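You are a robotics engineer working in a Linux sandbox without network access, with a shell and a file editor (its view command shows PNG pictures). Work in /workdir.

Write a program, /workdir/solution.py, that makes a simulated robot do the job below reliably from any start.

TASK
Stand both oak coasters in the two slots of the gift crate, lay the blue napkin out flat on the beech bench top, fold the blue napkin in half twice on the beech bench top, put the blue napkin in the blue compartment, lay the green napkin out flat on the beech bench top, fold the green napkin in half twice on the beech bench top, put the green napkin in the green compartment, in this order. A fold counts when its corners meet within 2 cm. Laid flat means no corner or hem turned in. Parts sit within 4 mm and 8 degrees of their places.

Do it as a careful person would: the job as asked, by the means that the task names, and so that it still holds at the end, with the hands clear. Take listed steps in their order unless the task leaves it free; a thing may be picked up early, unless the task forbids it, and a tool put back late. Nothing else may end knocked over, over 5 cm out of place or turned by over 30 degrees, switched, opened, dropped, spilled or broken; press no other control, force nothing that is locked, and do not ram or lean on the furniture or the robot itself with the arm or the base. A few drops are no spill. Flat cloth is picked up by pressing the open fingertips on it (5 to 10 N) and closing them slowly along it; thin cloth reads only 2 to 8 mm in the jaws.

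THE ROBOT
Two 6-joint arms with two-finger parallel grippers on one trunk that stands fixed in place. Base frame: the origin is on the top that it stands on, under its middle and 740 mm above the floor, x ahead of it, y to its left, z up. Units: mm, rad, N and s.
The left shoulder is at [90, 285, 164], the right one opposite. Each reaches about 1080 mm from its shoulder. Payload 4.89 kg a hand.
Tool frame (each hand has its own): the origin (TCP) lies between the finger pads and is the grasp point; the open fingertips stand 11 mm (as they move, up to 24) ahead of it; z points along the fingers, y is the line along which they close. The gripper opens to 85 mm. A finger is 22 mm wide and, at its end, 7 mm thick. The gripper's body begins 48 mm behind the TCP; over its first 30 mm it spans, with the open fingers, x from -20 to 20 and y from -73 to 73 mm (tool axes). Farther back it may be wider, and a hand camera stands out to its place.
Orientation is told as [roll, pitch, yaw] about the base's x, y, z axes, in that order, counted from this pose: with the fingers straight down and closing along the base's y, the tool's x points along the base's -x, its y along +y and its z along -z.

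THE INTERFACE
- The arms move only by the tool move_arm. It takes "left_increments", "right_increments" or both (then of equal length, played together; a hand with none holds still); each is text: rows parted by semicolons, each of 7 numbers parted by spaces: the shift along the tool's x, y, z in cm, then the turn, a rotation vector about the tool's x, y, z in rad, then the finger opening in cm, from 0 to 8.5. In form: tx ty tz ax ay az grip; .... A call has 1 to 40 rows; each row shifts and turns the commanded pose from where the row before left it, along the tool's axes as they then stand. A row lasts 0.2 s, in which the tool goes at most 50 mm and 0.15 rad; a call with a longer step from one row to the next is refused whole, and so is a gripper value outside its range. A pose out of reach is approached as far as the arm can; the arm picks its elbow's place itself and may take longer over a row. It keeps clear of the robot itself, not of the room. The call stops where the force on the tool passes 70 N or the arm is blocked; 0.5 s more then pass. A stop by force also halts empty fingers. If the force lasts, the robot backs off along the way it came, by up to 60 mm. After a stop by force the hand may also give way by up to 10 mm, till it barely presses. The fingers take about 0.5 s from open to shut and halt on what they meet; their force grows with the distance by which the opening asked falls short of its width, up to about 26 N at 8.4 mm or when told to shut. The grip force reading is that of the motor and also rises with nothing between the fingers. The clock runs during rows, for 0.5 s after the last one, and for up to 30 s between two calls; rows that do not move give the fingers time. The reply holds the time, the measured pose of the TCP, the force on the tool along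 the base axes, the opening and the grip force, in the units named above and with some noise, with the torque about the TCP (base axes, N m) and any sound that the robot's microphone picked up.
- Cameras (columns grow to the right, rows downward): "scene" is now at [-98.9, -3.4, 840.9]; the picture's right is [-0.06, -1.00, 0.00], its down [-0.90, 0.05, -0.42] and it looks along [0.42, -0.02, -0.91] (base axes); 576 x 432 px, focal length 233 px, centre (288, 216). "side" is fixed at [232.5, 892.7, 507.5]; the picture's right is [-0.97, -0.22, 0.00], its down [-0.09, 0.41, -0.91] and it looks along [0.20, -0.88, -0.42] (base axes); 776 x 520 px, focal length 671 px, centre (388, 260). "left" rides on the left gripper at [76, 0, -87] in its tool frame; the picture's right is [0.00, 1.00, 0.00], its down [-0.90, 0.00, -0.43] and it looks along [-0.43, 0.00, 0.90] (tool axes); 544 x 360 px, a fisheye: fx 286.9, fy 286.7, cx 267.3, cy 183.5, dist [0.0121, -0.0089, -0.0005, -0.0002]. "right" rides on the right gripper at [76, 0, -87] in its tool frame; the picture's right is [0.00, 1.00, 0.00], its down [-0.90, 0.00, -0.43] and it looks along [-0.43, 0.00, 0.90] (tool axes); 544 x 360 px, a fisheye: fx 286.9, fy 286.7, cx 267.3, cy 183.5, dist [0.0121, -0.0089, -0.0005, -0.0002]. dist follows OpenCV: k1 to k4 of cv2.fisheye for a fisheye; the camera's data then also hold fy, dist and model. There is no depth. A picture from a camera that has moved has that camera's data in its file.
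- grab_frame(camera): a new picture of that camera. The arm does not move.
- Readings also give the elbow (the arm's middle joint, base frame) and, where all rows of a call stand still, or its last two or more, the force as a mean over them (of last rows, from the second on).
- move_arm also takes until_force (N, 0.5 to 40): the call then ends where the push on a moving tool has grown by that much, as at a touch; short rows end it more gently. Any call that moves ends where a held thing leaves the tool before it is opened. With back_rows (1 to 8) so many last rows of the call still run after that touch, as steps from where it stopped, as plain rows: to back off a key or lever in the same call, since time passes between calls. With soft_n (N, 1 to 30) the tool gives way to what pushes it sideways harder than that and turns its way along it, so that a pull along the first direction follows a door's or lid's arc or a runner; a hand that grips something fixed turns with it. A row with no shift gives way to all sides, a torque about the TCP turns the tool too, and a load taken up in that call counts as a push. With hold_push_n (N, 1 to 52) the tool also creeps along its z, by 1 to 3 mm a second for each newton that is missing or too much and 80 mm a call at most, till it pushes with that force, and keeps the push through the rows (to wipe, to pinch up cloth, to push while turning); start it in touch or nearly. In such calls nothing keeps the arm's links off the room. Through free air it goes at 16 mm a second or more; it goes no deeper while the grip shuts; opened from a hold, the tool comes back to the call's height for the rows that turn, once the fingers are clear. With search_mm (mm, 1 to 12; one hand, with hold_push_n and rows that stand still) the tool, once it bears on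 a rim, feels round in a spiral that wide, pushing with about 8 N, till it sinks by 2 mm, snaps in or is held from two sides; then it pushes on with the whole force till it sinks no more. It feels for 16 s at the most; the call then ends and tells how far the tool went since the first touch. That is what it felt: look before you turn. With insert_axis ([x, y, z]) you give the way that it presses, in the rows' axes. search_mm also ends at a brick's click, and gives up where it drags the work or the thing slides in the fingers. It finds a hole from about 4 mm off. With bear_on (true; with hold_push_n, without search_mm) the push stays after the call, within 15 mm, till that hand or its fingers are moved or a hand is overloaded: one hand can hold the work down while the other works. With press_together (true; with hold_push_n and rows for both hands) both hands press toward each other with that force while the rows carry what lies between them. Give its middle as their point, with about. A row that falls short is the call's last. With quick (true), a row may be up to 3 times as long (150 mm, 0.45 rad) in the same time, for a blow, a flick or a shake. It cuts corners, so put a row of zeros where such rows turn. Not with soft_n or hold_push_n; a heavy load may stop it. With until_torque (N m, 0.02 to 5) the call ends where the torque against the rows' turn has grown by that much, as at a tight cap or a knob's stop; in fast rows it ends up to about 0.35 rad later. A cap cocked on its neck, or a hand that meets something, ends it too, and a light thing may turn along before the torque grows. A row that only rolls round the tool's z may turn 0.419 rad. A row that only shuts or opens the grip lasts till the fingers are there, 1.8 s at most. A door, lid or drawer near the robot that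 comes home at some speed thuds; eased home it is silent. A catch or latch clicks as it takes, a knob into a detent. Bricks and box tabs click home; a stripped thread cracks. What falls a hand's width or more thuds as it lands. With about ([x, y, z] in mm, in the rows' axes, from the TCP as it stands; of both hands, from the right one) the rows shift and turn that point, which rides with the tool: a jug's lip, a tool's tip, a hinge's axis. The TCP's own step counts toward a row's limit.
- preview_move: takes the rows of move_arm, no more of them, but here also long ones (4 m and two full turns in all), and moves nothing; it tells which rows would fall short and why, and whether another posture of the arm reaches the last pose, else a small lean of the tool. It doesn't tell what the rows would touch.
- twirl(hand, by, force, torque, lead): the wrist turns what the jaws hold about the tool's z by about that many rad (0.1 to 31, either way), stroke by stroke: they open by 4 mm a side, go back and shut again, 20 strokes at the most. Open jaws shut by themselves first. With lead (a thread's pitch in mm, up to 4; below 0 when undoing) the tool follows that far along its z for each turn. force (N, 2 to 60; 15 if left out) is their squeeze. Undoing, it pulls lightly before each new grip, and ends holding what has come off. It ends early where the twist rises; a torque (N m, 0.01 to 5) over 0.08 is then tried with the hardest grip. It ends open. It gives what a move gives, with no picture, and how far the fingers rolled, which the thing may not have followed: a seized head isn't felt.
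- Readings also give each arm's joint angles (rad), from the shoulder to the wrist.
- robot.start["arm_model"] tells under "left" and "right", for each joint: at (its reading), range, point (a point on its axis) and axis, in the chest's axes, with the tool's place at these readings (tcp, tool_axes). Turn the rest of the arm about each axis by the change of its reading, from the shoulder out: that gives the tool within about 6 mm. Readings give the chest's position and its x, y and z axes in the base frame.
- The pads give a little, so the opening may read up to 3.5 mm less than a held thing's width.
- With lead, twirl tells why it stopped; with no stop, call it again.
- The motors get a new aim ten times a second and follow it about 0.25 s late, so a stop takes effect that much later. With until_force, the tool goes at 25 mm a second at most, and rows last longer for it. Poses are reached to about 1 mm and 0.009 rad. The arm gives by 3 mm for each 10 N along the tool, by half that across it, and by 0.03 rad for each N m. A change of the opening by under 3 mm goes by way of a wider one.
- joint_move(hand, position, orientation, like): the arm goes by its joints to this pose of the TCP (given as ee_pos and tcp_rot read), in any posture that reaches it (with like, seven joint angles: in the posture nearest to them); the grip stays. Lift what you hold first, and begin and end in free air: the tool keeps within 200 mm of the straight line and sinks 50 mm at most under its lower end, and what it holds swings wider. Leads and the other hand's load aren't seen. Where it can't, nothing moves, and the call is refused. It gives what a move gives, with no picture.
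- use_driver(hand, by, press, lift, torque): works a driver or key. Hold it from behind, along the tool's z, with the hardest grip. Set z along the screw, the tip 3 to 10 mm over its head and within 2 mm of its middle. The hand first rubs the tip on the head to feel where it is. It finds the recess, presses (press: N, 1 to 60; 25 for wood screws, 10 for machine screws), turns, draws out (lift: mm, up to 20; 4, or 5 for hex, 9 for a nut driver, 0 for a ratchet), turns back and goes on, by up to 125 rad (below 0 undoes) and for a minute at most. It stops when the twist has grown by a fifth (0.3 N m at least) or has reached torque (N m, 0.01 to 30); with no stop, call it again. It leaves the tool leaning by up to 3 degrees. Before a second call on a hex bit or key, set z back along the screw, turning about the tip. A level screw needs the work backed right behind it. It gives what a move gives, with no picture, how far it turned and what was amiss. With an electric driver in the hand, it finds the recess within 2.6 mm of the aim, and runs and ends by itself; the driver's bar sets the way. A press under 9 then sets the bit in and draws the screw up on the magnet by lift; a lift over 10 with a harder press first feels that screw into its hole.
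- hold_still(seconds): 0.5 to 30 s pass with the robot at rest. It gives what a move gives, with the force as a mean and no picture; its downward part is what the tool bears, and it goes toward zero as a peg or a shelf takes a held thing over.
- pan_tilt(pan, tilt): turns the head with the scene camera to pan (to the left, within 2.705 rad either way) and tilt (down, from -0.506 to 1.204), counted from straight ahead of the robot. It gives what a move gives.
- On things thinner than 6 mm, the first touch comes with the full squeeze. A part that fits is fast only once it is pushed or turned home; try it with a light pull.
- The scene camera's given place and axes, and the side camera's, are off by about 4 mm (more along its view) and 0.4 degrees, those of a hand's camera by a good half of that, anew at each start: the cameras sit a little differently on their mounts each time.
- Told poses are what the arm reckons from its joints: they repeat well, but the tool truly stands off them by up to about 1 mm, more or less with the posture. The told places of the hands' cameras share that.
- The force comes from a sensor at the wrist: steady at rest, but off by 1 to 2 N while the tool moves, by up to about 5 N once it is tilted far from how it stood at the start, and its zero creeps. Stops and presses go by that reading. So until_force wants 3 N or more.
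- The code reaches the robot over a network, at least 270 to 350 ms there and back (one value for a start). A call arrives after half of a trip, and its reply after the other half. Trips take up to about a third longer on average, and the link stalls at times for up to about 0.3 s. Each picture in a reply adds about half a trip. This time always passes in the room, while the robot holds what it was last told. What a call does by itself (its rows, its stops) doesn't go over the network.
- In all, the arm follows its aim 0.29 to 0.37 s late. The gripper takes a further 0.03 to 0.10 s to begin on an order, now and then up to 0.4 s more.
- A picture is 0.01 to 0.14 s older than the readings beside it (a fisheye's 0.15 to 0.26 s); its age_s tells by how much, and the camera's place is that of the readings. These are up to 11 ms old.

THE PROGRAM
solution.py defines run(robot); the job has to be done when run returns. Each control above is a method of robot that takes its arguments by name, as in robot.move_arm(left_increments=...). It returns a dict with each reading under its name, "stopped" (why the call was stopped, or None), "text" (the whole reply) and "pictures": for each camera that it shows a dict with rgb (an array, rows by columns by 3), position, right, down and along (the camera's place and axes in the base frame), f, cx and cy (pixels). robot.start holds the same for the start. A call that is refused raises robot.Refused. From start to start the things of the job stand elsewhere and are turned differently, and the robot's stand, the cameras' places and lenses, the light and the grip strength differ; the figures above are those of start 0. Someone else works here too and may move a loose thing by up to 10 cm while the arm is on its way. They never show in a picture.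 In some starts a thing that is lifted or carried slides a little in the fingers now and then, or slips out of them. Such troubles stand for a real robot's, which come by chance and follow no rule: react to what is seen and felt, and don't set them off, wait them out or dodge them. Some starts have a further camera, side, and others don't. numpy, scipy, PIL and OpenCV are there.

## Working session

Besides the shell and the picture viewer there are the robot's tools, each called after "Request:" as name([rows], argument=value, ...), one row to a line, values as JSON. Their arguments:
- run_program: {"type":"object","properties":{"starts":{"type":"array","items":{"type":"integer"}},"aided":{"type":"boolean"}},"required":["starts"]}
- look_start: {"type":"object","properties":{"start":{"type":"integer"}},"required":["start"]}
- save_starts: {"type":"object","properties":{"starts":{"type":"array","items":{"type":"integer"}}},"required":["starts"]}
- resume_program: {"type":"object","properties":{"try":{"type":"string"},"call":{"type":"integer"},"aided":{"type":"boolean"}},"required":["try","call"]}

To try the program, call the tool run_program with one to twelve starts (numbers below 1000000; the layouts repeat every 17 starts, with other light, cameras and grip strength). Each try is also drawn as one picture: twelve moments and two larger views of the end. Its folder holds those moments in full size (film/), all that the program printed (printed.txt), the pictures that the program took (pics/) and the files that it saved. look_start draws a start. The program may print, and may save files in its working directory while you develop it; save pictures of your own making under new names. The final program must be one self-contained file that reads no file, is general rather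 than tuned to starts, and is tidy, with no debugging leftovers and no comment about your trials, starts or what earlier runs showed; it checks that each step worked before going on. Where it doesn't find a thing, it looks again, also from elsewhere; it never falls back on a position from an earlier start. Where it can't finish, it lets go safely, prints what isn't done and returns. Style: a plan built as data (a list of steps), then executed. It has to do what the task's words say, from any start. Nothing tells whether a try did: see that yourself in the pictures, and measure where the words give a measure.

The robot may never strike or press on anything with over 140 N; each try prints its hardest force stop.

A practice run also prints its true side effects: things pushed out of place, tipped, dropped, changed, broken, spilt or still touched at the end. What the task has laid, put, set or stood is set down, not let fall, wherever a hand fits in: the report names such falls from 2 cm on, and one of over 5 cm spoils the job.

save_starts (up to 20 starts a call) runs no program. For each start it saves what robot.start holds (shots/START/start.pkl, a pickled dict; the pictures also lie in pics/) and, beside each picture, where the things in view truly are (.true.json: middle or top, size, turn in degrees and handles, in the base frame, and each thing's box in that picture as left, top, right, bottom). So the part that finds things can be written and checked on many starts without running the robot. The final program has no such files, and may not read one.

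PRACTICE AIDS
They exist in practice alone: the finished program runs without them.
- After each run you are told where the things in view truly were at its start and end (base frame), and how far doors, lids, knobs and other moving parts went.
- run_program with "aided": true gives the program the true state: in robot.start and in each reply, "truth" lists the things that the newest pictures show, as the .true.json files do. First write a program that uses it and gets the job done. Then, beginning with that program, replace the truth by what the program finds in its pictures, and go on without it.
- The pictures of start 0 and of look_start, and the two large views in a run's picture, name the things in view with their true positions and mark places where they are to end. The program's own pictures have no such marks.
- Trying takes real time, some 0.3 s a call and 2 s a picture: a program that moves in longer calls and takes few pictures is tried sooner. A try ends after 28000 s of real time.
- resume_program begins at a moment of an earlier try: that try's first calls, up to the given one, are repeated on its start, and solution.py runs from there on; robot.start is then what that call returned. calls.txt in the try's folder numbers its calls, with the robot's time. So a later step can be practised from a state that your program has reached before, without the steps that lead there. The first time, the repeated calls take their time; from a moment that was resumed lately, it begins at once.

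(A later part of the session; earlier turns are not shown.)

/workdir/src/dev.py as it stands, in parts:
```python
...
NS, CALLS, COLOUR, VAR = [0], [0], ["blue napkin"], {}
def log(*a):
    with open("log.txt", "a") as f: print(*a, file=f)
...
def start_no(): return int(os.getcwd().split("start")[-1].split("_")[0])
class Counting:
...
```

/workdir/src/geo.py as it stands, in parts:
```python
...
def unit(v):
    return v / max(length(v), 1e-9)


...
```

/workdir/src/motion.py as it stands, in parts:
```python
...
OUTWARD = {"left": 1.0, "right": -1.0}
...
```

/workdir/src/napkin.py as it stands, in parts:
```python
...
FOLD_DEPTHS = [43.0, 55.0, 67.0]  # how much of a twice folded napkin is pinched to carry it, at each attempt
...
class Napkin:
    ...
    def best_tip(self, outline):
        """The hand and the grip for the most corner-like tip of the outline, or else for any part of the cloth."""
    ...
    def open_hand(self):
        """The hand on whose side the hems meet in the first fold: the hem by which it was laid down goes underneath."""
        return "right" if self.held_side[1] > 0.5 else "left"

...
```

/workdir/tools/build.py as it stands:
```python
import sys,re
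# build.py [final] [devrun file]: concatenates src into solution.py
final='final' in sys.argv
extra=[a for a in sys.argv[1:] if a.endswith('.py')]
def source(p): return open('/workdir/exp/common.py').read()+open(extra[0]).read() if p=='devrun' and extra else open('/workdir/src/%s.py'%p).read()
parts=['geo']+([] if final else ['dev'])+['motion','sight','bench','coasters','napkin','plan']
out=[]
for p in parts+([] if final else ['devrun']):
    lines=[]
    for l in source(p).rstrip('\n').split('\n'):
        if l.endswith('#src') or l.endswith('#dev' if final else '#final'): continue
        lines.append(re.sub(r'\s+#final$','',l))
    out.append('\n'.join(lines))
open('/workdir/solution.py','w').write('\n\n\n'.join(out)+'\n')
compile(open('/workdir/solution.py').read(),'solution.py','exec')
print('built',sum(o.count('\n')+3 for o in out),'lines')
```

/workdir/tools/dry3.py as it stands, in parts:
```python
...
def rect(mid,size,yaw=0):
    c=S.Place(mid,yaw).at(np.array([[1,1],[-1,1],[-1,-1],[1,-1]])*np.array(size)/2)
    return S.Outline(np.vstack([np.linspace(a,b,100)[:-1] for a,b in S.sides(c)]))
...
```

```bash
cd /workdir; cat > src/devrun.py <<'EOF'
def dev_start(arms, bench, plan): return 0
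plain_run = run
def run(robot):
    aided = bool(robot.start.get("truth"))
    VAR.update(limit=1000 if aided else 1e9)
    if aided and start_no() % 2: FOLD_DEPTHS[:] = [51.0, 62.0, 72.0]
    try: plain_run(Counting(robot))
    except Exception: log("CRASH", traceback.format_exc()[-900:]); print("crash")
EOF
python3 tools/build.py; cat >> tools/cases.py <<'EOF'
    nap.loose_side=S.unit(np.array([1.0,S.OUTWARD[nap.open_hand()]]))
    for o in (rect([225,10*s],[252,123],0.0),rect([290,10*s],[125,125],0.03)): print(nap.best_tip(o))
    for sgn in (1,-1):
        nap.loose_side=np.array([0.0,sgn]); print(nap.best_tip(rect([230,30*sgn],[125,125],0.8)))
EOF
python3 tools/dry3.py 2>&1 | tail -50; sed -n 1,40p tools/dry3.py
```

```text
built 1639 lines
-- blue stroke True 15 s
-- blue stroke True 14 s
-- blue smooth None 24 s
-- blue flat True 0 s
-- blue f1 None 26 s
-- blue f2 None 39 s
-- blue f2 None 39 s
-- blue f2 mirrored None 39 s
-- blue f2 back the lower layer did not come along 31 s
-- blue stow None 37 s
('left', Grip(point=array([325.2,  44.8]), inward=array([-0.7, -0.7]), yaw=np.float64(-0.7853981633974481), splay=array([0., 0.])))
('left', Grip(point=array([324.6,  48.3]), inward=array([-0.7, -0.7]), yaw=np.float64(-0.7853981633974483), splay=array([0., 0.])))
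('left', Grip(point=array([228.7,  81.6]), inward=array([-0., -1.]), yaw=np.float64(-2.220446049250313e-16), splay=array([0., 0.])))
('right', Grip(point=array([231.1, -81.5]), inward=array([-0.,  1.]), yaw=np.float64(2.220446049250313e-16), splay=array([0., 0.])))
-- green stroke True 15 s
-- green stroke True 14 s
-- green smooth None 24 s
-- green flat True 0 s
-- green f1 None 26 s
-- green f2 None 39 s
-- green f2 None 39 s
-- green f2 mirrored None 39 s
-- green f2 back the lower layer did not come along 31 s
-- green stow None 37 s
('right', Grip(point=array([324.1, -45.6]), inward=array([-0.7,  0.7]), yaw=np.float64(0.7853981633974485), splay=array([0., 0.])))
('right', Grip(point=array([328.1, -44.7]), inward=array([-0.7,  0.7]), yaw=np.float64(0.7853981633974483), splay=array([0., 0.])))
('left', Grip(point=array([228.7,  81.6]), inward=array([-0., -1.]), yaw=np.float64(-2.220446049250313e-16), splay=array([0., 0.])))
('right', Grip(point=array([231.1, -81.5]), inward=array([-0.,  1.]), yaw=np.float64(2.220446049250313e-16), splay=array([0., 0.])))
import sys,os,re
# dry3.py [crate y]: runs each napkin action on a fake robot with made-up outlines; tells rows that are out of reach
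src=open('/workdir/tools/dry2.py').read()
cy=float(sys.argv[1]) if len(sys.argv)>1 else 25.0
sys.argv=['x','8','018_start8']
exec(src[:src.index("F=Fake()")])
F=Fake(); S.shot=lambda *a,**k:None
exec(os.environ.get('V',''))
arms=S.Arms(F); bench=S.Bench(arms); moves=S.ClothMoves(bench); bench.crate=S.Place([475,cy],0)
def rect(mid,size,yaw=0):
    c=S.Place(mid,yaw).at(np.array([[1,1],[-1,1],[-1,-1],[1,-1]])*np.array(size)/2)
    return S.Outline(np.vstack([np.linspace(a,b,100)[:-1] for a,b in S.sides(c)]))
look=lambda: arms.route({"left":S.Pose([272,0,300],S.turned(0,0.15),85),"right":S.parked("right")})
exec(open(os.environ.get('CASES','/workdir/tools/cases.py')).read())
```

Request:
run_program(starts=[144,145,146,147,148,149,150,151,152,153,154,155], aided=true)

```text
start 144: the program ran to its end; ended at 1054 s after 431 calls; force stops 0; side effects: none; picture: runs/059_start144/film.png
truly, at the start (base frame, mm): oak coaster middle [510.0, 306.0, 53.0], turned 0.0 degrees; oak coaster middle [511.0, 362.0, 53.0], turned 0.0 degrees; blue napkin middle [455.0, -379.0, 21.0], its own corners [[453.0, -402.0, 1.0], [528.0, -397.0, 2.0], [520.0, -364.0, 9.0], [360.0, -345.0, 1.0]], 23% lying open; beech bench top top [325.0, -125.0, 0.0], turned -90.0 degrees; blue compartment top [475.0, -233.0, 6.0], turned 0.0 degrees; green napkin middle [479.0, 169.0, 22.0], its own corners [[479.0, 156.0, 2.0], [544.0, 190.0, 21.0], [539.0, 153.0, 41.0], [401.0, 159.0, 3.0]], 17% lying open; green compartment top [475.0, -17.0, 6.0], turned 0.0 degrees; light switch rocker middle [736.0, 200.0, 403.0], turned to 7.0 degrees (shut -7.0, open 7.0); coaster holder middle [510.0, 334.0, 12.0], turned 0.0 degrees; plywood gift crate middle [475.0, -125.0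, 18.0], turned 0.0 degrees; yellow t-shirt middle [271.0, 300.0, 33.0], its own corners (two of the hem, then the upper outer ends) [[306.0, 387.0, 2.0], [179.0, 286.0, 2.0], [253.0, 263.0, 1.0], [357.0, 339.0, 1.0]], the middle of its top edge [317.0, 229.0, 10.0], 21% lying open
truly, at the end (base frame, mm): oak coaster middle [474.0, -112.0, 51.0], turned 0.0 degrees; oak coaster middle [476.0, -137.0, 51.0], turned 0.0 degrees; blue napkin middle [151.0, 2.0, 5.0], its own corners [[112.0, -157.0, 21.0], [163.0, 59.0, 1.0], [186.0, 157.0, 1.0], [281.0, -46.0, 1.0]], 57% lying open; beech bench top top [325.0, -125.0, 0.0], turned -90.0 degrees; blue compartment top [475.0, -233.0, 6.0], turned 0.0 degrees; green napkin middle [479.0, 169.0, 22.0], its own corners [[479.0, 156.0, 2.0], [544.0, 190.0, 21.0], [539.0, 153.0, 41.0], [401.0, 159.0, 3.0]], 17% lying open; green compartment top [475.0, -17.0, 6.0], turned 0.0 degrees; yellow t-shirt middle [271.0, 300.0, 33.0], its own corners (two of the hem, then the upper outer ends) [[306.0, 387.0, 2.0], [179.0, 286.0, 2.0], [253.0, 263.0, 1.0], [357.0, 339.0, 1.0]], the middle of its top edge [317.0, 229.0, 10.0], 21% lying open; coaster holder middle [510.0, 334.0, 12.0], turned 0.0 degrees; plywood gift crate middle [475.0, -125.0, 18.0], turned 0.0 degrees; red t-shirt middle [270.0, -551.0, 34.0], its own corners (two of the hem, then the upper outer ends) [[357.0, -586.0, 2.0], [258.0, -459.0, 2.0], [233.0, -534.0, 1.0], [309.0, -637.0, 1.0]], the middle of its top edge [200.0, -597.0, 10.0], 21% lying open; light switch rocker middle [736.0, 200.0, 403.0], turned to 7.0 degrees (shut -7.0, open 7.0)
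truly, parts that move: light switch rocker turns from -7 (shut) to 7 (open) degrees: 7 at the start, 7 to 7 on the way, 7 at the end; door lever turns from 0 (shut) to 40 (open) degrees: -0 at the start, -0 to -0 on the way, -0 at the end
Not done: lay the blue napkin out flat; fold the blue napkin in half; fold the blue napkin in half again; put the blue napkin in its compartment; lay the green napkin out flat; fold the green napkin in half; fold the green napkin in half again; put the green napkin in its compartment

start 145: the program ran to its end; ended at 1021 s after 426 calls; force stops 0; side effects: none; picture: runs/059_start145/film.png
truly, at the start (base frame, mm): oak coaster middle [468.0, 382.0, 53.0], turned -5.0 degrees; oak coaster middle [473.0, 438.0, 53.0], turned -5.0 degrees; blue napkin middle [455.0, -279.0, 21.0], its own corners [[453.0, -302.0, 1.0], [528.0, -297.0, 2.0], [520.0, -264.0, 9.0], [360.0, -245.0, 1.0]], 23% lying open; beech bench top top [325.0, -25.0, 0.0], turned -90.0 degrees; blue compartment top [475.0, -133.0, 6.0], turned 0.0 degrees; green napkin middle [489.0, 275.0, 16.0], its own corners [[471.0, 253.0, 10.0], [571.0, 287.0, 3.0], [556.0, 305.0, 6.0], [357.0, 273.0, 2.0]], 31% lying open; green compartment top [475.0, 83.0, 6.0], turned 0.0 degrees; plywood gift crate middle [475.0, -25.0, 18.0], turned 0.0 degrees; folded teal t-shirt middle [522.0, -516.0, 30.0], turned -90.0 degrees; folded teal t-shirt middle [525.0, -514.0, 10.0], turned -91.0 degrees
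truly, at the end (base frame, mm): oak coaster middle [476.0, -13.0, 51.0], turned 0.0 degrees; oak coaster middle [475.0, -37.0, 51.0], turned 0.0 degrees; blue napkin middle [482.0, -136.0, 11.0], its own corners [[543.0, -191.0, 14.0], [531.0, -191.0, 10.0], [545.0, -193.0, 7.0], [543.0, -194.0, 9.0]], 23% lying open; beech bench top top [325.0, -25.0, 0.0], turned -90.0 degrees; blue compartment top [475.0, -133.0, 6.0], turned 0.0 degrees; green napkin middle [227.0, 76.0, 2.0], its own corners [[355.0, 197.0, 1.0], [347.0, -52.0, 12.0], [104.0, -37.0, 10.0], [113.0, 205.0, 8.0]], 96% lying open; green compartment top [475.0, 83.0, 6.0], turned 0.0 degrees; yellow t-shirt middle [270.0, 402.0, 32.0], its own corners (two of the hem, then the upper outer ends) [[306.0, 487.0, 2.0], [179.0, 387.0, 2.0], [253.0, 363.0, 1.0], [357.0, 439.0, 1.0]], the middle of its top edge [317.0, 330.0, 12.0], 21% lying open; red t-shirt middle [270.0, -451.0, 34.0], its own corners (two of the hem, then the upper outer ends) [[357.0, -486.0, 2.0], [258.0, -359.0, 2.0], [233.0, -434.0, 1.0], [309.0, -537.0, 1.0]], the middle of its top edge [200.0, -497.0, 10.0], 21% lying open; coaster holder middle [470.0, 408.0, 12.0], turned -4.0 degrees; folded teal t-shirt middle [522.0, -516.0, 30.0], turned -90.0 degrees; folded teal t-shirt middle [525.0, -514.0, 10.0], turned -91.0 degrees; plywood gift crate middle [475.0, -25.0, 18.0], turned 0.0 degrees; light switch rocker middle [736.0, 300.0, 403.0], turned to 7.0 degrees (shut -7.0, open 7.0)
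truly, parts that move: light switch rocker turns from -7 (shut) to 7 (open) degrees: 7 at the start, 7 to 7 on the way, 7 at the end; door lever turns from 0 (shut) to 40 (open) degrees: -0 at the start, -0 to -0 on the way, -0 at the end
Not done: lay the green napkin out flat; fold the green napkin in half; fold the green napkin in half again; put the green napkin in its compartment

start 146: the program ran to its end; ended at 1016 s after 420 calls; force stops 0; side effects: none; picture: runs/059_start146/film.png
truly, at the start (base frame, mm): oak coaster middle [592.0, 317.0, 53.0], turned -8.0 degrees; oak coaster middle [599.0, 372.0, 53.0], turned -8.0 degrees; blue napkin middle [455.0, -378.0, 21.0], its own corners [[453.0, -402.0, 1.0], [529.0, -397.0, 2.0], [520.0, -364.0, 9.0], [360.0, -345.0, 1.0]], 23% lying open; beech bench top top [325.0, -125.0, 0.0], turned -90.0 degrees; blue compartment top [475.0, -233.0, 6.0], turned 0.0 degrees; green napkin middle [494.0, 186.0, 22.0], its own corners [[496.0, 163.0, 4.0], [579.0, 159.0, 1.0], [552.0, 153.0, 52.0], [403.0, 256.0, 1.0]], 22% lying open; green compartment top [475.0, -17.0, 6.0], turned 0.0 degrees; light switch rocker middle [735.0, 200.0, 403.0], turned to 7.0 degrees (shut -7.0, open 7.0); coaster holder middle [596.0, 345.0, 12.0], turned -8.0 degrees; folded teal t-shirt middle [522.0, -616.0, 30.0], turned -89.0 degrees; folded teal t-shirt middle [525.0, -614.0, 10.0], turned -91.0 degrees; plywood gift crate middle [475.0, -125.0, 18.0], turned 0.0 degrees; yellow t-shirt middle [270.0, 300.0, 33.0], its own corners (two of the hem, then the upper outer ends) [[306.0, 387.0, 2.0], [179.0, 286.0, 2.0], [253.0, 263.0, 1.0], [357.0, 339.0, 1.0]], the middle of its top edge [317.0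, 230.0, 10.0], 21% lying open
truly, at the end (base frame, mm): oak coaster middle [473.0, -112.0, 51.0], turned 0.0 degrees; oak coaster middle [473.0, -137.0, 51.0], turned 0.0 degrees; blue napkin middle [487.0, -234.0, 11.0], its own corners [[491.0, -175.0, 26.0], [511.0, -176.0, 11.0], [548.0, -177.0, 13.0], [558.0, -180.0, 7.0]], 24% lying open; beech bench top top [325.0, -125.0, 0.0], turned -90.0 degrees; blue compartment top [475.0, -234.0, 6.0], turned 0.0 degrees; green napkin middle [304.0, 15.0, 4.0], its own corners [[363.0, 68.0, 1.0], [365.0, 67.0, 12.0], [366.0, 72.0, 13.0], [355.0, 58.0, 2.0]], 26% lying open; green compartment top [475.0, -17.0, 6.0], turned 0.0 degrees; yellow t-shirt middle [270.0, 300.0, 33.0], its own corners (two of the hem, then the upper outer ends) [[306.0, 387.0, 2.0], [179.0, 286.0, 2.0], [253.0, 263.0, 1.0], [357.0, 339.0, 1.0]], the middle of its top edge [317.0, 230.0, 10.0], 21% lying open; plywood gift crate middle [475.0, -125.0, 18.0], turned 0.0 degrees; red t-shirt middle [270.0, -551.0, 34.0], its own corners (two of the hem, then the upper outer ends) [[357.0, -586.0, 2.0], [258.0, -459.0, 2.0], [233.0, -534.0, 1.0], [309.0, -637.0, 1.0]], the middle of its top edge [200.0, -597.0, 10.0], 21% lying open; coaster holder middle [596.0, 345.0, 12.0], turned -8.0 degrees; light switch rocker middle [735.0, 200.0, 403.0], turned to 7.0 degrees (shut -7.0, open 7.0)
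truly, parts that move: light switch rocker turns from -7 (shut) to 7 (open) degrees: 7 at the start, 7 to 7 on the way, 7 at the end; door lever turns from 0 (shut) to 40 (open) degrees: -0 at the start, -0 to -0 on the way, -0 at the end
Not done: fold the green napkin in half again; put the green napkin in its compartment

start 147: the program ran to its end; ended at 921 s after 379 calls; force stops 0; side effects: none; picture: runs/059_start147/film.png
truly, at the start (base frame, mm): oak coaster middle [536.0, 483.0, 53.0], turned -30.0 degrees; oak coaster middle [564.0, 531.0, 53.0], turned -30.0 degrees; blue napkin middle [455.0, -229.0, 21.0], its own corners [[453.0, -252.0, 1.0], [528.0, -247.0, 2.0], [520.0, -214.0, 9.0], [360.0, -195.0, 1.0]], 23% lying open; beech bench top top [325.0, 25.0, 0.0], turned -90.0 degrees; blue compartment top [475.0, -83.0, 6.0], turned 0.0 degrees; green napkin middle [494.0, 305.0, 18.0], its own corners [[484.0, 291.0, 1.0], [560.0, 274.0, 1.0], [576.0, 318.0, 4.0], [365.0, 326.0, 1.0]], 29% lying open; green compartment top [475.0, 133.0, 6.0], turned 0.0 degrees; light switch rocker middle [736.0, 350.0, 403.0], turned to 7.0 degrees (shut -7.0, open 7.0); plywood gift crate middle [475.0, 25.0, 18.0], turned 0.0 degrees; coaster holder middle [550.0, 507.0, 12.0], turned -30.0 degrees; yellow t-shirt middle [271.0, 450.0, 33.0], its own corners (two of the hem, then the upper outer ends) [[306.0, 537.0, 2.0], [179.0, 436.0, 2.0], [253.0, 413.0, 1.0], [357.0, 489.0, 1.0]], the middle of its top edge [317.0, 379.0, 10.0], 21% lying open; folded teal t-shirt middle [522.0, -466.0, 30.0], turned -90.0 degrees; door lever middle [772.0, 761.0, 281.0], turned to -0.0 degrees (shut 0.0, open 40.0); folded teal t-shirt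 middle [525.0, -464.0, 10.0], turned -91.0 degrees
truly, at the end (base frame, mm): oak coaster middle [478.0, 37.0, 51.0], turned 0.0 degrees; oak coaster middle [478.0, 13.0, 51.0], turned 0.0 degrees; blue napkin middle [504.0, -84.0, 12.0], its own corners [[541.0, -142.0, 26.0], [524.0, -134.0, 32.0], [559.0, -140.0, 30.0], [559.0, -139.0, 30.0]], 23% lying open; beech bench top top [325.0, 25.0, 0.0], turned -90.0 degrees; blue compartment top [476.0, -83.0, 6.0], turned 0.0 degrees; green napkin middle [484.0, 135.0, 11.0], its own corners [[548.0, 196.0, 8.0], [532.0, 181.0, 17.0], [543.0, 183.0, 20.0], [541.0, 188.0, 22.0]], 24% lying open; green compartment top [476.0, 133.0, 6.0], turned 0.0 degrees; red t-shirt middle [270.0, -401.0, 34.0], its own corners (two of the hem, then the upper outer ends) [[357.0, -436.0, 2.0], [258.0, -309.0, 2.0], [233.0, -384.0, 1.0], [309.0, -487.0, 1.0]], the middle of its top edge [200.0, -447.0, 10.0], 21% lying open; yellow t-shirt middle [271.0, 450.0, 33.0], its own corners (two of the hem, then the upper outer ends) [[306.0, 537.0, 2.0], [179.0, 436.0, 2.0], [253.0, 413.0, 1.0], [357.0, 489.0, 1.0]], the middle of its top edge [317.0, 379.0, 10.0], 21% lying open; folded teal t-shirt middle [522.0, -466.0, 30.0], turned -90.0 degrees; folded teal t-shirt middle [525.0, -464.0, 10.0], turned -91.0 degrees; plywood gift crate middle [476.0, 25.0, 18.0], turned 0.0 degrees; light switch rocker middle [736.0, 350.0, 403.0], turned to 7.0 degrees (shut -7.0, open 7.0); coaster holder middle [551.0, 509.0, 12.0], turned -30.0 degrees
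truly, parts that move: light switch rocker turns from -7 (shut) to 7 (open) degrees: 7 at the start, 7 to 7 on the way, 7 at the end; door lever turns from 0 (shut) to 40 (open) degrees: -0 at the start, -0 to -0 on the way, -0 at the end
All done.

start 148: the program ran to its end; ended at 1009 s after 467 calls; force stops 0; side effects: none; picture: runs/059_start148/film.png
truly, at the start (base frame, mm): oak coaster middle [457.0, 336.0, 53.0], turned 4.0 degrees; oak coaster middle [453.0, 391.0, 53.0], turned 4.0 degrees; blue napkin middle [455.0, -379.0, 21.0], its own corners [[453.0, -402.0, 1.0], [528.0, -397.0, 2.0], [520.0, -364.0, 9.0], [360.0, -345.0, 1.0]], 23% lying open; beech bench top top [325.0, -125.0, 0.0], turned -90.0 degrees; blue compartment top [475.0, -233.0, 6.0], turned 0.0 degrees; green napkin middle [457.0, 177.0, 19.0], its own corners [[486.0, 165.0, 1.0], [541.0, 153.0, 20.0], [522.0, 159.0, 40.0], [357.0, 215.0, 1.0]], 20% lying open; green compartment top [475.0, -17.0, 6.0], turned 0.0 degrees; light switch rocker middle [736.0, 200.0, 403.0], turned to 7.0 degrees (shut -7.0, open 7.0); coaster holder middle [455.0, 364.0, 12.0], turned 4.0 degrees; yellow t-shirt middle [271.0, 300.0, 33.0], its own corners (two of the hem, then the upper outer ends) [[306.0, 387.0, 2.0], [179.0, 286.0, 2.0], [253.0, 263.0, 1.0], [357.0, 339.0, 1.0]], the middle of its top edge [317.0, 229.0, 10.0], 21% lying open; folded teal t-shirt middle [522.0, -616.0, 30.0], turned -90.0 degrees; folded teal t-shirt middle [525.0, -614.0, 10.0], turned -91.0 degrees; plywood gift crate middle [475.0, -125.0, 18.0], turned 0.0 degrees
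truly, at the end (base frame, mm): oak coaster middle [473.0, -137.0, 51.0], turned 0.0 degrees; oak coaster middle [476.0, -112.0, 63.0], turned 0.0 degrees; blue napkin middle [219.0, -83.0, 2.0], its own corners [[89.0, 30.0, 1.0], [336.0, 52.0, 1.0], [351.0, -200.0, 5.0], [113.0, -210.0, 7.0]], 95% lying open; beech bench top top [325.0, -125.0, 0.0], turned -90.0 degrees; blue compartment top [475.0, -233.0, 6.0], turned 0.0 degrees; green napkin middle [455.0, 176.0, 17.0], its own corners [[486.0, 165.0, 1.0], [541.0, 153.0, 19.0], [516.0, 155.0, 39.0], [352.0, 210.0, 1.0]], 21% lying open; green compartment top [475.0, -17.0, 6.0], turned 0.0 degrees; yellow t-shirt middle [270.0, 299.0, 33.0], its own corners (two of the hem, then the upper outer ends) [[306.0, 387.0, 2.0], [179.0, 286.0, 2.0], [250.0, 263.0, 1.0], [357.0, 339.0, 1.0]], the middle of its top edge [314.0, 229.0, 9.0], 21% lying open; coaster holder middle [456.0, 368.0, 12.0], turned 9.0 degrees; plywood gift crate middle [475.0, -125.0, 18.0], turned 0.0 degrees; red t-shirt middle [270.0, -551.0, 34.0], its own corners (two of the hem, then the upper outer ends) [[357.0, -586.0, 2.0], [258.0, -459.0, 2.0], [233.0, -534.0, 1.0], [309.0, -637.0, 1.0]], the middle of its top edge [200.0, -597.0, 10.0], 21% lying open; light switch rocker middle [736.0, 200.0, 403.0], turned to 7.0 degrees (shut -7.0, open 7.0)
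truly, parts that move: light switch rocker turns from -7 (shut) to 7 (open) degrees: 7 at the start, 7 to 7 on the way, 7 at the end; door lever turns from 0 (shut) to 40 (open) degrees: -0 at the start, -0 to -0 on the way, -0 at the end
Not done: lay the blue napkin out flat; fold the blue napkin in half; fold the blue napkin in half again; put the blue napkin in its compartment; lay the green napkin out flat; fold the green napkin in half; fold the green napkin in half again; put the green napkin in its compartment

start 149: the program ran to its end; ended at 1031 s after 417 calls; force stops 1, the hardest at 70 N; side effects: none; picture: runs/059_start149/film.png
truly, at the start (base frame, mm): oak coaster middle [596.0, 324.0, 53.0], turned 32.0 degrees; oak coaster middle [567.0, 371.0, 53.0], turned 32.0 degrees; blue napkin middle [455.0, -378.0, 21.0], its own corners [[453.0, -402.0, 1.0], [529.0, -397.0, 2.0], [520.0, -364.0, 9.0], [360.0, -345.0, 1.0]], 23% lying open; beech bench top top [325.0, -125.0, 0.0], turned -90.0 degrees; blue compartment top [475.0, -233.0, 6.0], turned 0.0 degrees; green napkin middle [484.0, 157.0, 19.0], its own corners [[474.0, 151.0, 1.0], [578.0, 165.0, 2.0], [533.0, 169.0, 29.0], [357.0, 148.0, 1.0]], 24% lying open; green compartment top [475.0, -17.0, 6.0], turned 0.0 degrees; light switch rocker middle [735.0, 200.0, 403.0], turned to 7.0 degrees (shut -7.0, open 7.0); coaster holder middle [582.0, 347.0, 12.0], turned 32.0 degrees; plywood gift crate middle [475.0, -125.0, 18.0], turned 0.0 degrees; yellow t-shirt middle [270.0, 300.0, 33.0], its own corners (two of the hem, then the upper outer ends) [[306.0, 387.0, 2.0], [179.0, 286.0, 2.0], [253.0, 263.0, 1.0], [357.0, 339.0, 1.0]], the middle of its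 top edge [317.0, 230.0, 10.0], 21% lying open; folded teal t-shirt middle [522.0, -616.0, 30.0], turned -89.0 degrees; folded teal t-shirt middle [525.0, -614.0, 10.0], turned -91.0 degrees
truly, at the end (base frame, mm): oak coaster middle [477.0, -141.0, 51.0], turned 0.0 degrees; oak coaster middle [474.0, -117.0, 51.0], turned 0.0 degrees; blue napkin middle [233.0, 67.0, 2.0], its own corners [[103.0, 192.0, 1.0], [356.0, 189.0, 4.0], [360.0, -62.0, 1.0], [116.0, -51.0, 13.0]], 95% lying open; beech bench top top [325.0, -125.0, 0.0], turned -90.0 degrees; blue compartment top [475.0, -237.0, 6.0], turned 0.0 degrees; green napkin middle [484.0, 157.0, 19.0], its own corners [[474.0, 151.0, 1.0], [578.0, 165.0, 2.0], [533.0, 169.0, 29.0], [357.0, 148.0, 1.0]], 24% lying open; green compartment top [475.0, -21.0, 6.0], turned 0.0 degrees; yellow t-shirt middle [270.0, 300.0, 33.0], its own corners (two of the hem, then the upper outer ends) [[306.0, 387.0, 2.0], [179.0, 286.0, 2.0], [253.0, 263.0, 1.0], [357.0, 339.0, 1.0]], the middle of its top edge [317.0, 230.0, 10.0], 21% lying open; plywood gift crate middle [475.0, -129.0, 18.0], turned 0.0 degrees; red t-shirt middle [270.0, -551.0, 34.0], its own corners (two of the hem, then the upper outer ends) [[357.0, -586.0, 2.0], [258.0, -459.0, 2.0], [233.0, -534.0, 1.0], [309.0, -637.0, 1.0]], the middle of its top edge [200.0, -597.0, 10.0], 21% lying open; coaster holder middle [582.0, 347.0, 12.0], turned 32.0 degrees; light switch rocker middle [735.0, 200.0, 403.0], turned to 7.0 degrees (shut -7.0, open 7.0)
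truly, parts that move: light switch rocker turns from -7 (shut) to 7 (open) degrees: 7 at the start, 7 to 7 on the way, 7 at the end; door lever turns from 0 (shut) to 40 (open) degrees: -0 at the start, -0 to -0 on the way, -0 at the end
Not done: lay the blue napkin out flat; fold the blue napkin in half; fold the blue napkin in half again; put the blue napkin in its compartment; lay the green napkin out flat; fold the green napkin in half; fold the green napkin in half again; put the green napkin in its compartment

start 150: the program ran to its end; ended at 1023 s after 425 calls; force stops 0; side effects: none; picture: runs/059_start150/film.png
truly, at the start (base frame, mm): oak coaster middle [501.0, 441.0, 53.0], turned -13.0 degrees; oak coaster middle [514.0, 496.0, 53.0], turned -13.0 degrees; blue napkin middle [455.0, -279.0, 21.0], its own corners [[453.0, -302.0, 1.0], [528.0, -297.0, 2.0], [520.0, -264.0, 9.0], [360.0, -245.0, 1.0]], 23% lying open; beech bench top top [325.0, -25.0, 0.0], turned -90.0 degrees; blue compartment top [475.0, -133.0, 6.0], turned 0.0 degrees; green napkin middle [502.0, 255.0, 17.0], its own corners [[501.0, 241.0, 1.0], [591.0, 247.0, 1.0], [552.0, 258.0, 30.0], [377.0, 274.0, 1.0]], 21% lying open; green compartment top [475.0, 83.0, 6.0], turned 0.0 degrees; light switch rocker middle [736.0, 300.0, 403.0], turned to 7.0 degrees (shut -7.0, open 7.0); coaster holder middle [508.0, 469.0, 12.0], turned -13.0 degrees; plywood gift crate middle [475.0, -25.0, 18.0], turned 0.0 degrees; door lever middle [772.0, 711.0, 281.0], turned to -0.0 degrees (shut 0.0, open 40.0); yellow t-shirt middle [271.0, 400.0, 33.0], its own corners (two of the hem, then the upper outer ends) [[306.0, 487.0, 2.0], [179.0, 386.0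, 2.0], [253.0, 363.0, 1.0], [357.0, 439.0, 1.0]], the middle of its top edge [317.0, 329.0, 10.0], 21% lying open
truly, at the end (base frame, mm): oak coaster middle [475.0, -12.0, 51.0], turned 0.0 degrees; oak coaster middle [477.0, -37.0, 51.0], turned 0.0 degrees; blue napkin middle [237.0, -68.0, 2.0], its own corners [[361.0, 62.0, 1.0], [364.0, -189.0, 1.0], [111.0, -197.0, 1.0], [117.0, 37.0, 1.0]], 98% lying open; beech bench top top [325.0, -25.0, 0.0], turned -90.0 degrees; blue compartment top [475.0, -133.0, 6.0], turned 0.0 degrees; green napkin middle [502.0, 255.0, 17.0], its own corners [[501.0, 241.0, 1.0], [591.0, 247.0, 1.0], [552.0, 258.0, 30.0], [377.0, 274.0, 1.0]], 21% lying open; green compartment top [475.0, 83.0, 6.0], turned 0.0 degrees; yellow t-shirt middle [271.0, 400.0, 33.0], its own corners (two of the hem, then the upper outer ends) [[306.0, 487.0, 2.0], [179.0, 386.0, 2.0], [253.0, 363.0, 1.0], [357.0, 439.0, 1.0]], the middle of its top edge [317.0, 329.0, 10.0], 21% lying open; red t-shirt middle [270.0, -451.0, 34.0], its own corners (two of the hem, then the upper outer ends) [[357.0, -486.0, 2.0], [258.0, -359.0, 2.0], [233.0, -434.0, 1.0], [309.0, -537.0, 1.0]], the middle of its top edge [200.0, -497.0, 10.0], 21% lying open; coaster holder middle [508.0, 469.0, 12.0], turned -13.0 degrees; folded teal t-shirt middle [522.0, -516.0, 30.0], turned -90.0 degrees; folded teal t-shirt middle [525.0, -514.0, 10.0], turned -91.0 degrees; plywood gift crate middle [475.0, -25.0, 18.0], turned 0.0 degrees; light switch rocker middle [736.0, 300.0, 403.0], turned to 7.0 degrees (shut -7.0, open 7.0)
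truly, parts that move: light switch rocker turns from -7 (shut) to 7 (open) degrees: 7 at the start, 7 to 7 on the way, 7 at the end; door lever turns from 0 (shut) to 40 (open) degrees: -0 at the start, -0 to -0 on the way, -0 at the end
Not done: lay the blue napkin out flat; fold the blue napkin in half; fold the blue napkin in half again; put the blue napkin in its compartment; lay the green napkin out flat; fold the green napkin in half; fold the green napkin in half again; put the green napkin in its compartment

start 151: the program ran to its end; ended at 1019 s after 415 calls; force stops 0; side effects: none; picture: runs/059_start151/film.png
truly, at the start (base frame, mm): oak coaster middle [435.0, 515.0, 53.0], turned 6.0 degrees; oak coaster middle [429.0, 571.0, 53.0], turned 6.0 degrees; blue napkin middle [455.0, -229.0, 21.0], its own corners [[453.0, -252.0, 1.0], [528.0, -247.0, 2.0], [520.0, -214.0, 9.0], [360.0, -195.0, 1.0]], 23% lying open; beech bench top top [325.0, 25.0, 0.0], turned -90.0 degrees; blue compartment top [475.0, -83.0, 6.0], turned 0.0 degrees; green napkin middle [485.0, 292.0, 19.0], its own corners [[486.0, 286.0, 1.0], [585.0, 287.0, 3.0], [528.0, 288.0, 51.0], [377.0, 304.0, 1.0]], 20% lying open; green compartment top [475.0, 133.0, 6.0], turned 0.0 degrees; plywood gift crate middle [475.0, 25.0, 18.0], turned 0.0 degrees; door lever middle [772.0, 761.0, 281.0], turned to -0.0 degrees (shut 0.0, open 40.0); coaster holder middle [432.0, 543.0, 12.0], turned 6.0 degrees; door middle [772.0, 1050.0, 259.0], turned to 0.0 degrees (shut 0.0, open 100.0)
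truly, at the end (base frame, mm): oak coaster middle [476.0, 38.0, 51.0], turned 0.0 degrees; oak coaster middle [470.0, 12.0, 64.0], turned 1.0 degrees; blue napkin middle [224.0, 69.0, 3.0], its own corners [[347.0, 193.0, 3.0], [345.0, -49.0, 1.0], [103.0, -55.0, 2.0], [95.0, 163.0, 2.0]], 91% lying open; beech bench top top [325.0, 25.0, 0.0], turned -90.0 degrees; blue compartment top [475.0, -83.0, 6.0], turned 0.0 degrees; green napkin middle [485.0, 292.0, 19.0], its own corners [[486.0, 286.0, 1.0], [585.0, 287.0, 3.0], [528.0, 288.0, 51.0], [377.0, 304.0, 1.0]], 20% lying open; green compartment top [475.0, 133.0, 6.0], turned 0.0 degrees; red t-shirt middle [270.0, -401.0, 34.0], its own corners (two of the hem, then the upper outer ends) [[357.0, -436.0, 2.0], [258.0, -309.0, 2.0], [233.0, -384.0, 1.0], [309.0, -487.0, 1.0]], the middle of its top edge [200.0, -447.0, 10.0], 21% lying open; yellow t-shirt middle [270.0, 451.0, 33.0], its own corners (two of the hem, then the upper outer ends) [[306.0, 537.0, 2.0], [179.0, 437.0, 2.0], [253.0, 413.0, 1.0], [357.0, 489.0, 1.0]], the middle of its top edge [317.0, 380.0, 12.0], 21% lying open; folded teal t-shirt middle [522.0, -466.0, 30.0], turned -90.0 degrees; folded teal t-shirt middle [525.0, -464.0, 10.0], turned -91.0 degrees; coaster holder middle [432.0, 543.0, 12.0], turned 7.0 degrees; plywood gift crate middle [475.0, 25.0, 18.0], turned 0.0 degrees; light switch rocker middle [736.0, 350.0, 403.0], turned to 7.0 degrees (shut -7.0, open 7.0)
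truly, parts that move: door lever turns from 0 (shut) to 40 (open) degrees: -0 at the start, -0 to -0 on the way, -0 at the end; door turns from 0 (shut) to 100 (open) degrees: 0 at the start, 0 to 0 on the way, 0 at the end; light switch rocker turns from -7 (shut) to 7 (open) degrees: 7 at the start, 7 to 7 on the way, 7 at the end
Not done: lay the blue napkin out flat; fold the blue napkin in half; fold the blue napkin in half again; put the blue napkin in its compartment; lay the green napkin out flat; fold the green napkin in half; fold the green napkin in half again; put the green napkin in its compartment

start 152: the program ran to its end; ended at 1015 s after 408 calls; force stops 0; side effects: none; picture: runs/059_start152/film.png
truly, at the start (base frame, mm): oak coaster middle [509.0, 346.0, 53.0], turned -32.0 degrees; oak coaster middle [539.0, 394.0, 53.0], turned -32.0 degrees; blue napkin middle [455.0, -379.0, 21.0], its own corners [[453.0, -402.0, 1.0], [528.0, -397.0, 2.0], [520.0, -364.0, 9.0], [360.0, -345.0, 1.0]], 23% lying open; beech bench top top [325.0, -125.0, 0.0], turned -90.0 degrees; blue compartment top [475.0, -233.0, 6.0], turned 0.0 degrees; green napkin middle [505.0, 160.0, 17.0], its own corners [[509.0, 146.0, 4.0], [587.0, 143.0, 1.0], [554.0, 157.0, 63.0], [383.0, 180.0, 1.0]], 25% lying open; green compartment top [475.0, -17.0, 6.0], turned 0.0 degrees; light switch rocker middle [736.0, 200.0, 403.0], turned to 7.0 degrees (shut -7.0, open 7.0); coaster holder middle [524.0, 370.0, 12.0], turned -32.0 degrees; plywood gift crate middle [475.0, -125.0, 18.0], turned 0.0 degrees; yellow t-shirt middle [271.0, 300.0, 33.0], its own corners (two of the hem, then the upper outer ends) [[306.0, 387.0, 2.0],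 [179.0, 286.0, 2.0], [253.0, 263.0, 1.0], [357.0, 339.0, 1.0]], the middle of its top edge [317.0, 229.0, 10.0], 21% lying open
truly, at the end (base frame, mm): oak coaster middle [475.0, -113.0, 51.0], turned 0.0 degrees; oak coaster middle [477.0, -138.0, 51.0], turned 0.0 degrees; blue napkin middle [274.0, 4.0, 4.0], its own corners [[393.0, 100.0, 1.0], [143.0, 113.0, 1.0], [162.0, -126.0, 1.0], [367.0, -63.0, 1.0]], 83% lying open; beech bench top top [325.0, -125.0, 0.0], turned -90.0 degrees; blue compartment top [475.0, -234.0, 6.0], turned 0.0 degrees; green napkin middle [505.0, 160.0, 17.0], its own corners [[509.0, 146.0, 4.0], [587.0, 143.0, 1.0], [554.0, 157.0, 63.0], [383.0, 180.0, 1.0]], 25% lying open; green compartment top [475.0, -17.0, 6.0], turned 0.0 degrees; yellow t-shirt middle [271.0, 300.0, 33.0], its own corners (two of the hem, then the upper outer ends) [[306.0, 387.0, 2.0], [179.0, 286.0, 2.0], [253.0, 263.0, 1.0], [357.0, 339.0, 1.0]], the middle of its top edge [317.0, 229.0, 10.0], 21% lying open; coaster holder middle [524.0, 370.0, 12.0], turned -32.0 degrees; plywood gift crate middle [475.0, -126.0, 18.0], turned 0.0 degrees; red t-shirt middle [270.0, -551.0, 34.0], its own corners (two of the hem, then the upper outer ends) [[357.0, -586.0, 2.0], [258.0, -459.0, 2.0], [233.0, -534.0, 1.0], [309.0, -637.0, 1.0]], the middle of its top edge [200.0, -597.0, 10.0], 21% lying open; light switch rocker middle [736.0, 200.0, 403.0], turned to 7.0 degrees (shut -7.0, open 7.0)
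truly, parts that move: light switch rocker turns from -7 (shut) to 7 (open) degrees: 7 at the start, 7 to 7 on the way, 7 at the end; door lever turns from 0 (shut) to 40 (open) degrees: -0 at the start, -0 to -0 on the way, -0 at the end
Not done: lay the blue napkin out flat; fold the blue napkin in half; fold the blue napkin in half again; put the blue napkin in its compartment; lay the green napkin out flat; fold the green napkin in half; fold the green napkin in half again; put the green napkin in its compartment

start 153: the program ran to its end; ended at 757 s after 310 calls; force stops 1, the hardest at 70 N; side effects: none; picture: runs/059_start153/film.png
truly, at the start (base frame, mm): oak coaster middle [540.0, 388.0, 53.0], turned -8.0 degrees; oak coaster middle [549.0, 443.0, 53.0], turned -8.0 degrees; blue napkin middle [455.0, -279.0, 21.0], its own corners [[453.0, -302.0, 1.0], [528.0, -297.0, 2.0], [520.0, -264.0, 9.0], [360.0, -245.0, 1.0]], 23% lying open; beech bench top top [325.0, -25.0, 0.0], turned -90.0 degrees; blue compartment top [475.0, -133.0, 6.0], turned 0.0 degrees; green napkin middle [506.0, 270.0, 20.0], its own corners [[511.0, 256.0, 1.0], [577.0, 296.0, 19.0], [560.0, 266.0, 42.0], [428.0, 246.0, 6.0]], 19% lying open; green compartment top [475.0, 83.0, 6.0], turned 0.0 degrees; coaster holder middle [545.0, 416.0, 12.0], turned -8.0 degrees; light switch rocker middle [736.0, 300.0, 403.0], turned to 7.0 degrees (shut -7.0, open 7.0); yellow t-shirt middle [271.0, 400.0, 33.0], its own corners (two of the hem, then the upper outer ends) [[306.0, 487.0, 2.0], [179.0, 386.0, 2.0], [253.0, 363.0, 1.0], [357.0, 439.0, 1.0]], the middle of its top edge [317.0, 329.0, 10.0], 21% lying open; plywood gift crate middle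 [475.0, -25.0, 18.0], turned 0.0 degrees; door lever middle [772.0, 711.0, 281.0], turned to -0.0 degrees (shut 0.0, open 40.0); folded teal t-shirt middle [522.0, -516.0, 30.0], turned -90.0 degrees
truly, at the end (base frame, mm): oak coaster middle [473.0, -13.0, 51.0], turned 0.0 degrees; oak coaster middle [475.0, -38.0, 51.0], turned 0.0 degrees; blue napkin middle [502.0, -135.0, 12.0], its own corners [[531.0, -190.0, 28.0], [536.0, -183.0, 24.0], [558.0, -190.0, 28.0], [558.0, -190.0, 29.0]], 22% lying open; beech bench top top [325.0, -25.0, 0.0], turned -90.0 degrees; blue compartment top [475.0, -134.0, 6.0], turned 0.0 degrees; green napkin middle [485.0, 87.0, 11.0], its own corners [[544.0, 140.0, 18.0], [529.0, 142.0, 10.0], [546.0, 151.0, 7.0], [547.0, 148.0, 8.0]], 24% lying open; green compartment top [475.0, 83.0, 6.0], turned 0.0 degrees; yellow t-shirt middle [271.0, 400.0, 33.0], its own corners (two of the hem, then the upper outer ends) [[306.0, 487.0, 2.0], [179.0, 386.0, 2.0], [253.0, 363.0, 1.0], [357.0, 439.0, 1.0]], the middle of its top edge [317.0, 329.0, 10.0], 21% lying open; red t-shirt middle [270.0, -451.0, 34.0], its own corners (two of the hem, then the upper outer ends) [[357.0, -486.0, 2.0], [258.0, -359.0, 2.0], [233.0, -434.0, 1.0], [309.0, -537.0, 1.0]], the middle of its top edge [200.0, -497.0, 10.0], 21% lying open; coaster holder middle [545.0, 415.0, 12.0], turned -8.0 degrees; folded teal t-shirt middle [522.0, -516.0, 30.0], turned -90.0 degrees; folded teal t-shirt middle [525.0, -514.0, 10.0], turned -91.0 degrees; plywood gift crate middle [475.0, -25.0, 18.0], turned 0.0 degrees; light switch rocker middle [736.0, 300.0, 403.0], turned to 7.0 degrees (shut -7.0, open 7.0)
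truly, parts that move: light switch rocker turns from -7 (shut) to 7 (open) degrees: 7 at the start, 7 to 7 on the way, 7 at the end; door lever turns from 0 (shut) to 40 (open) degrees: -0 at the start, -0 to -0 on the way, -0 at the end
All done.

start 154: the program ran to its end; ended at 1056 s after 447 calls; force stops 0; side effects: none; picture: runs/059_start154/film.png
truly, at the start (base frame, mm): oak coaster middle [512.0, 430.0, 53.0], turned -33.0 degrees; oak coaster middle [543.0, 477.0, 53.0], turned -33.0 degrees; blue napkin middle [455.0, -278.0, 21.0], its own corners [[453.0, -302.0, 1.0], [529.0, -297.0, 2.0], [520.0, -264.0, 9.0], [360.0, -245.0, 1.0]], 23% lying open; beech bench top top [325.0, -25.0, 0.0], turned -90.0 degrees; blue compartment top [475.0, -133.0, 6.0], turned 0.0 degrees; green napkin middle [489.0, 257.0, 15.0], its own corners [[489.0, 247.0, 1.0], [571.0, 254.0, 7.0], [597.0, 280.0, 1.0], [371.0, 316.0, 2.0]], 35% lying open; green compartment top [475.0, 83.0, 6.0], turned 0.0 degrees; light switch rocker middle [735.0, 300.0, 403.0], turned to 7.0 degrees (shut -7.0, open 7.0); coaster holder middle [528.0, 453.0, 12.0], turned -33.0 degrees; plywood gift crate middle [475.0, -25.0, 18.0], turned 0.0 degrees; door lever middle [772.0, 712.0, 281.0], turned to -0.0 degrees (shut 0.0, open 40.0); yellow t-shirt middle [270.0, 400.0, 33.0], its own corners (two of the hem, then the upper outer ends) [[306.0, 487.0, 2.0], [178.0, 386.0, 2.0], [253.0, 363.0, 1.0], [357.0, 439.0, 1.0]], the middle of its top edge [317.0, 330.0, 10.0], 21% lying open
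truly, at the end (base frame, mm): oak coaster middle [473.0, -12.0, 51.0], turned 0.0 degrees; oak coaster middle [475.0, -37.0, 51.0], turned 0.0 degrees; blue napkin middle [492.0, -128.0, 11.0], its own corners [[538.0, -186.0, 23.0], [538.0, -186.0, 11.0], [558.0, -171.0, 29.0], [558.0, -167.0, 30.0]], 27% lying open; beech bench top top [325.0, -25.0, 0.0], turned -90.0 degrees; blue compartment top [475.0, -133.0, 6.0], turned 0.0 degrees; green napkin middle [150.0, 13.0, 5.0], its own corners [[156.0, 135.0, 3.0], [219.0, 60.0, 19.0], [104.0, -100.0, 1.0], [233.0, -26.0, 1.0]], 49% lying open; green compartment top [475.0, 83.0, 6.0], turned 0.0 degrees; yellow t-shirt middle [270.0, 400.0, 33.0], its own corners (two of the hem, then the upper outer ends) [[306.0, 487.0, 2.0], [178.0, 386.0, 2.0], [253.0, 363.0, 1.0], [357.0, 439.0, 1.0]], the middle of its top edge [317.0, 330.0, 10.0], 21% lying open; red t-shirt middle [270.0, -451.0, 34.0], its own corners (two of the hem, then the upper outer ends) [[357.0, -486.0, 2.0], [258.0, -359.0, 2.0], [233.0, -434.0, 1.0], [309.0, -537.0, 1.0]], the middle of its top edge [200.0, -497.0, 10.0], 21% lying open; coaster holder middle [528.0, 454.0, 12.0], turned -33.0 degrees; folded teal t-shirt middle [522.0, -516.0, 30.0], turned -89.0 degrees; folded teal t-shirt middle [525.0, -514.0, 10.0], turned -91.0 degrees; light switch rocker middle [735.0, 300.0, 403.0], turned to 7.0 degrees (shut -7.0, open 7.0); plywood gift crate middle [475.0, -25.0, 18.0], turned 0.0 degrees
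truly, parts that move: light switch rocker turns from -7 (shut) to 7 (open) degrees: 7 at the start, 7 to 7 on the way, 7 at the end; door lever turns from 0 (shut) to 40 (open) degrees: -0 at the start, -0 to -0 on the way, -0 at the end
Not done: lay the green napkin out flat; fold the green napkin in half; fold the green napkin in half again; put the green napkin in its compartment

start 155: the program ran to its end; ended at 192 s after 96 calls; force stops 0; side effects: none; picture: runs/059_start155/film.png
truly, at the start (base frame, mm): oak coaster middle [637.0, 383.0, 53.0], turned 27.0 degrees; oak coaster middle [612.0, 433.0, 53.0], turned 27.0 degrees; blue napkin middle [455.0, -279.0, 21.0], its own corners [[453.0, -302.0, 1.0], [528.0, -297.0, 2.0], [520.0, -264.0, 9.0], [360.0, -245.0, 1.0]], 23% lying open; beech bench top top [325.0, -25.0, 0.0], turned -90.0 degrees; blue compartment top [475.0, -133.0, 6.0], turned 0.0 degrees; green napkin middle [486.0, 285.0, 21.0], its own corners [[488.0, 272.0, 1.0], [562.0, 284.0, 2.0], [543.0, 269.0, 22.0], [405.0, 280.0, 2.0]], 19% lying open; green compartment top [475.0, 83.0, 6.0], turned 0.0 degrees; light switch rocker middle [736.0, 300.0, 403.0], turned to 7.0 degrees (shut -7.0, open 7.0); coaster holder middle [625.0, 408.0, 12.0], turned 27.0 degrees; plywood gift crate middle [475.0, -25.0, 18.0], turned 0.0 degrees
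truly, at the end (base frame, mm): oak coaster middle [614.0, 462.0, 24.0], turned 8.0 degrees; oak coaster middle [477.0, -37.0, 51.0], turned 0.0 degrees; blue napkin middle [455.0, -279.0, 21.0], its own corners [[453.0, -302.0, 1.0], [528.0, -297.0, 2.0], [520.0, -264.0, 9.0], [360.0, -245.0, 1.0]], 23% lying open; beech bench top top [325.0, -25.0, 0.0], turned -90.0 degrees; blue compartment top [475.0, -133.0, 6.0], turned 0.0 degrees; green napkin middle [486.0, 285.0, 21.0], its own corners [[488.0, 272.0, 1.0], [562.0, 284.0, 2.0], [543.0, 269.0, 22.0], [405.0, 280.0, 2.0]], 19% lying open; green compartment top [475.0, 83.0, 6.0], turned 0.0 degrees; yellow t-shirt middle [271.0, 400.0, 33.0], its own corners (two of the hem, then the upper outer ends) [[306.0, 487.0, 2.0], [179.0, 386.0, 2.0], [253.0, 363.0, 1.0], [357.0, 439.0, 1.0]], the middle of its top edge [317.0, 329.0, 10.0], 21% lying open; red t-shirt middle [270.0, -451.0, 34.0], its own corners (two of the hem, then the upper outer ends) [[357.0, -486.0, 2.0], [258.0, -359.0, 2.0], [233.0, -434.0, 1.0], [309.0, -537.0, 1.0]], the middle of its top edge [200.0, -497.0, 10.0], 21% lying open; folded teal t-shirt middle [522.0, -516.0, 30.0], turned -90.0 degrees; folded teal t-shirt middle [525.0, -514.0, 10.0], turned -91.0 degrees; plywood gift crate middle [475.0, -25.0, 18.0], turned 0.0 degrees; light switch rocker middle [736.0, 300.0, 403.0], turned to 7.0 degrees (shut -7.0, open 7.0); coaster holder middle [625.0, 408.0, 12.0], turned 27.0 degrees
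truly, parts that move: light switch rocker turns from -7 (shut) to 7 (open) degrees: 7 at the start, 7 to 7 on the way, 7 at the end; door lever turns from 0 (shut) to 40 (open) degrees: -0 at the start, -0 to -0 on the way, -0 at the end
Not done: stand a coaster in the left slot; look the bench over; lay the blue napkin out flat; fold the blue napkin in half; fold the blue napkin in half again; put the blue napkin in its compartment; lay the green napkin out flat; fold the green napkin in half; fold the green napkin in half again; put the green napkin in its compartment
```

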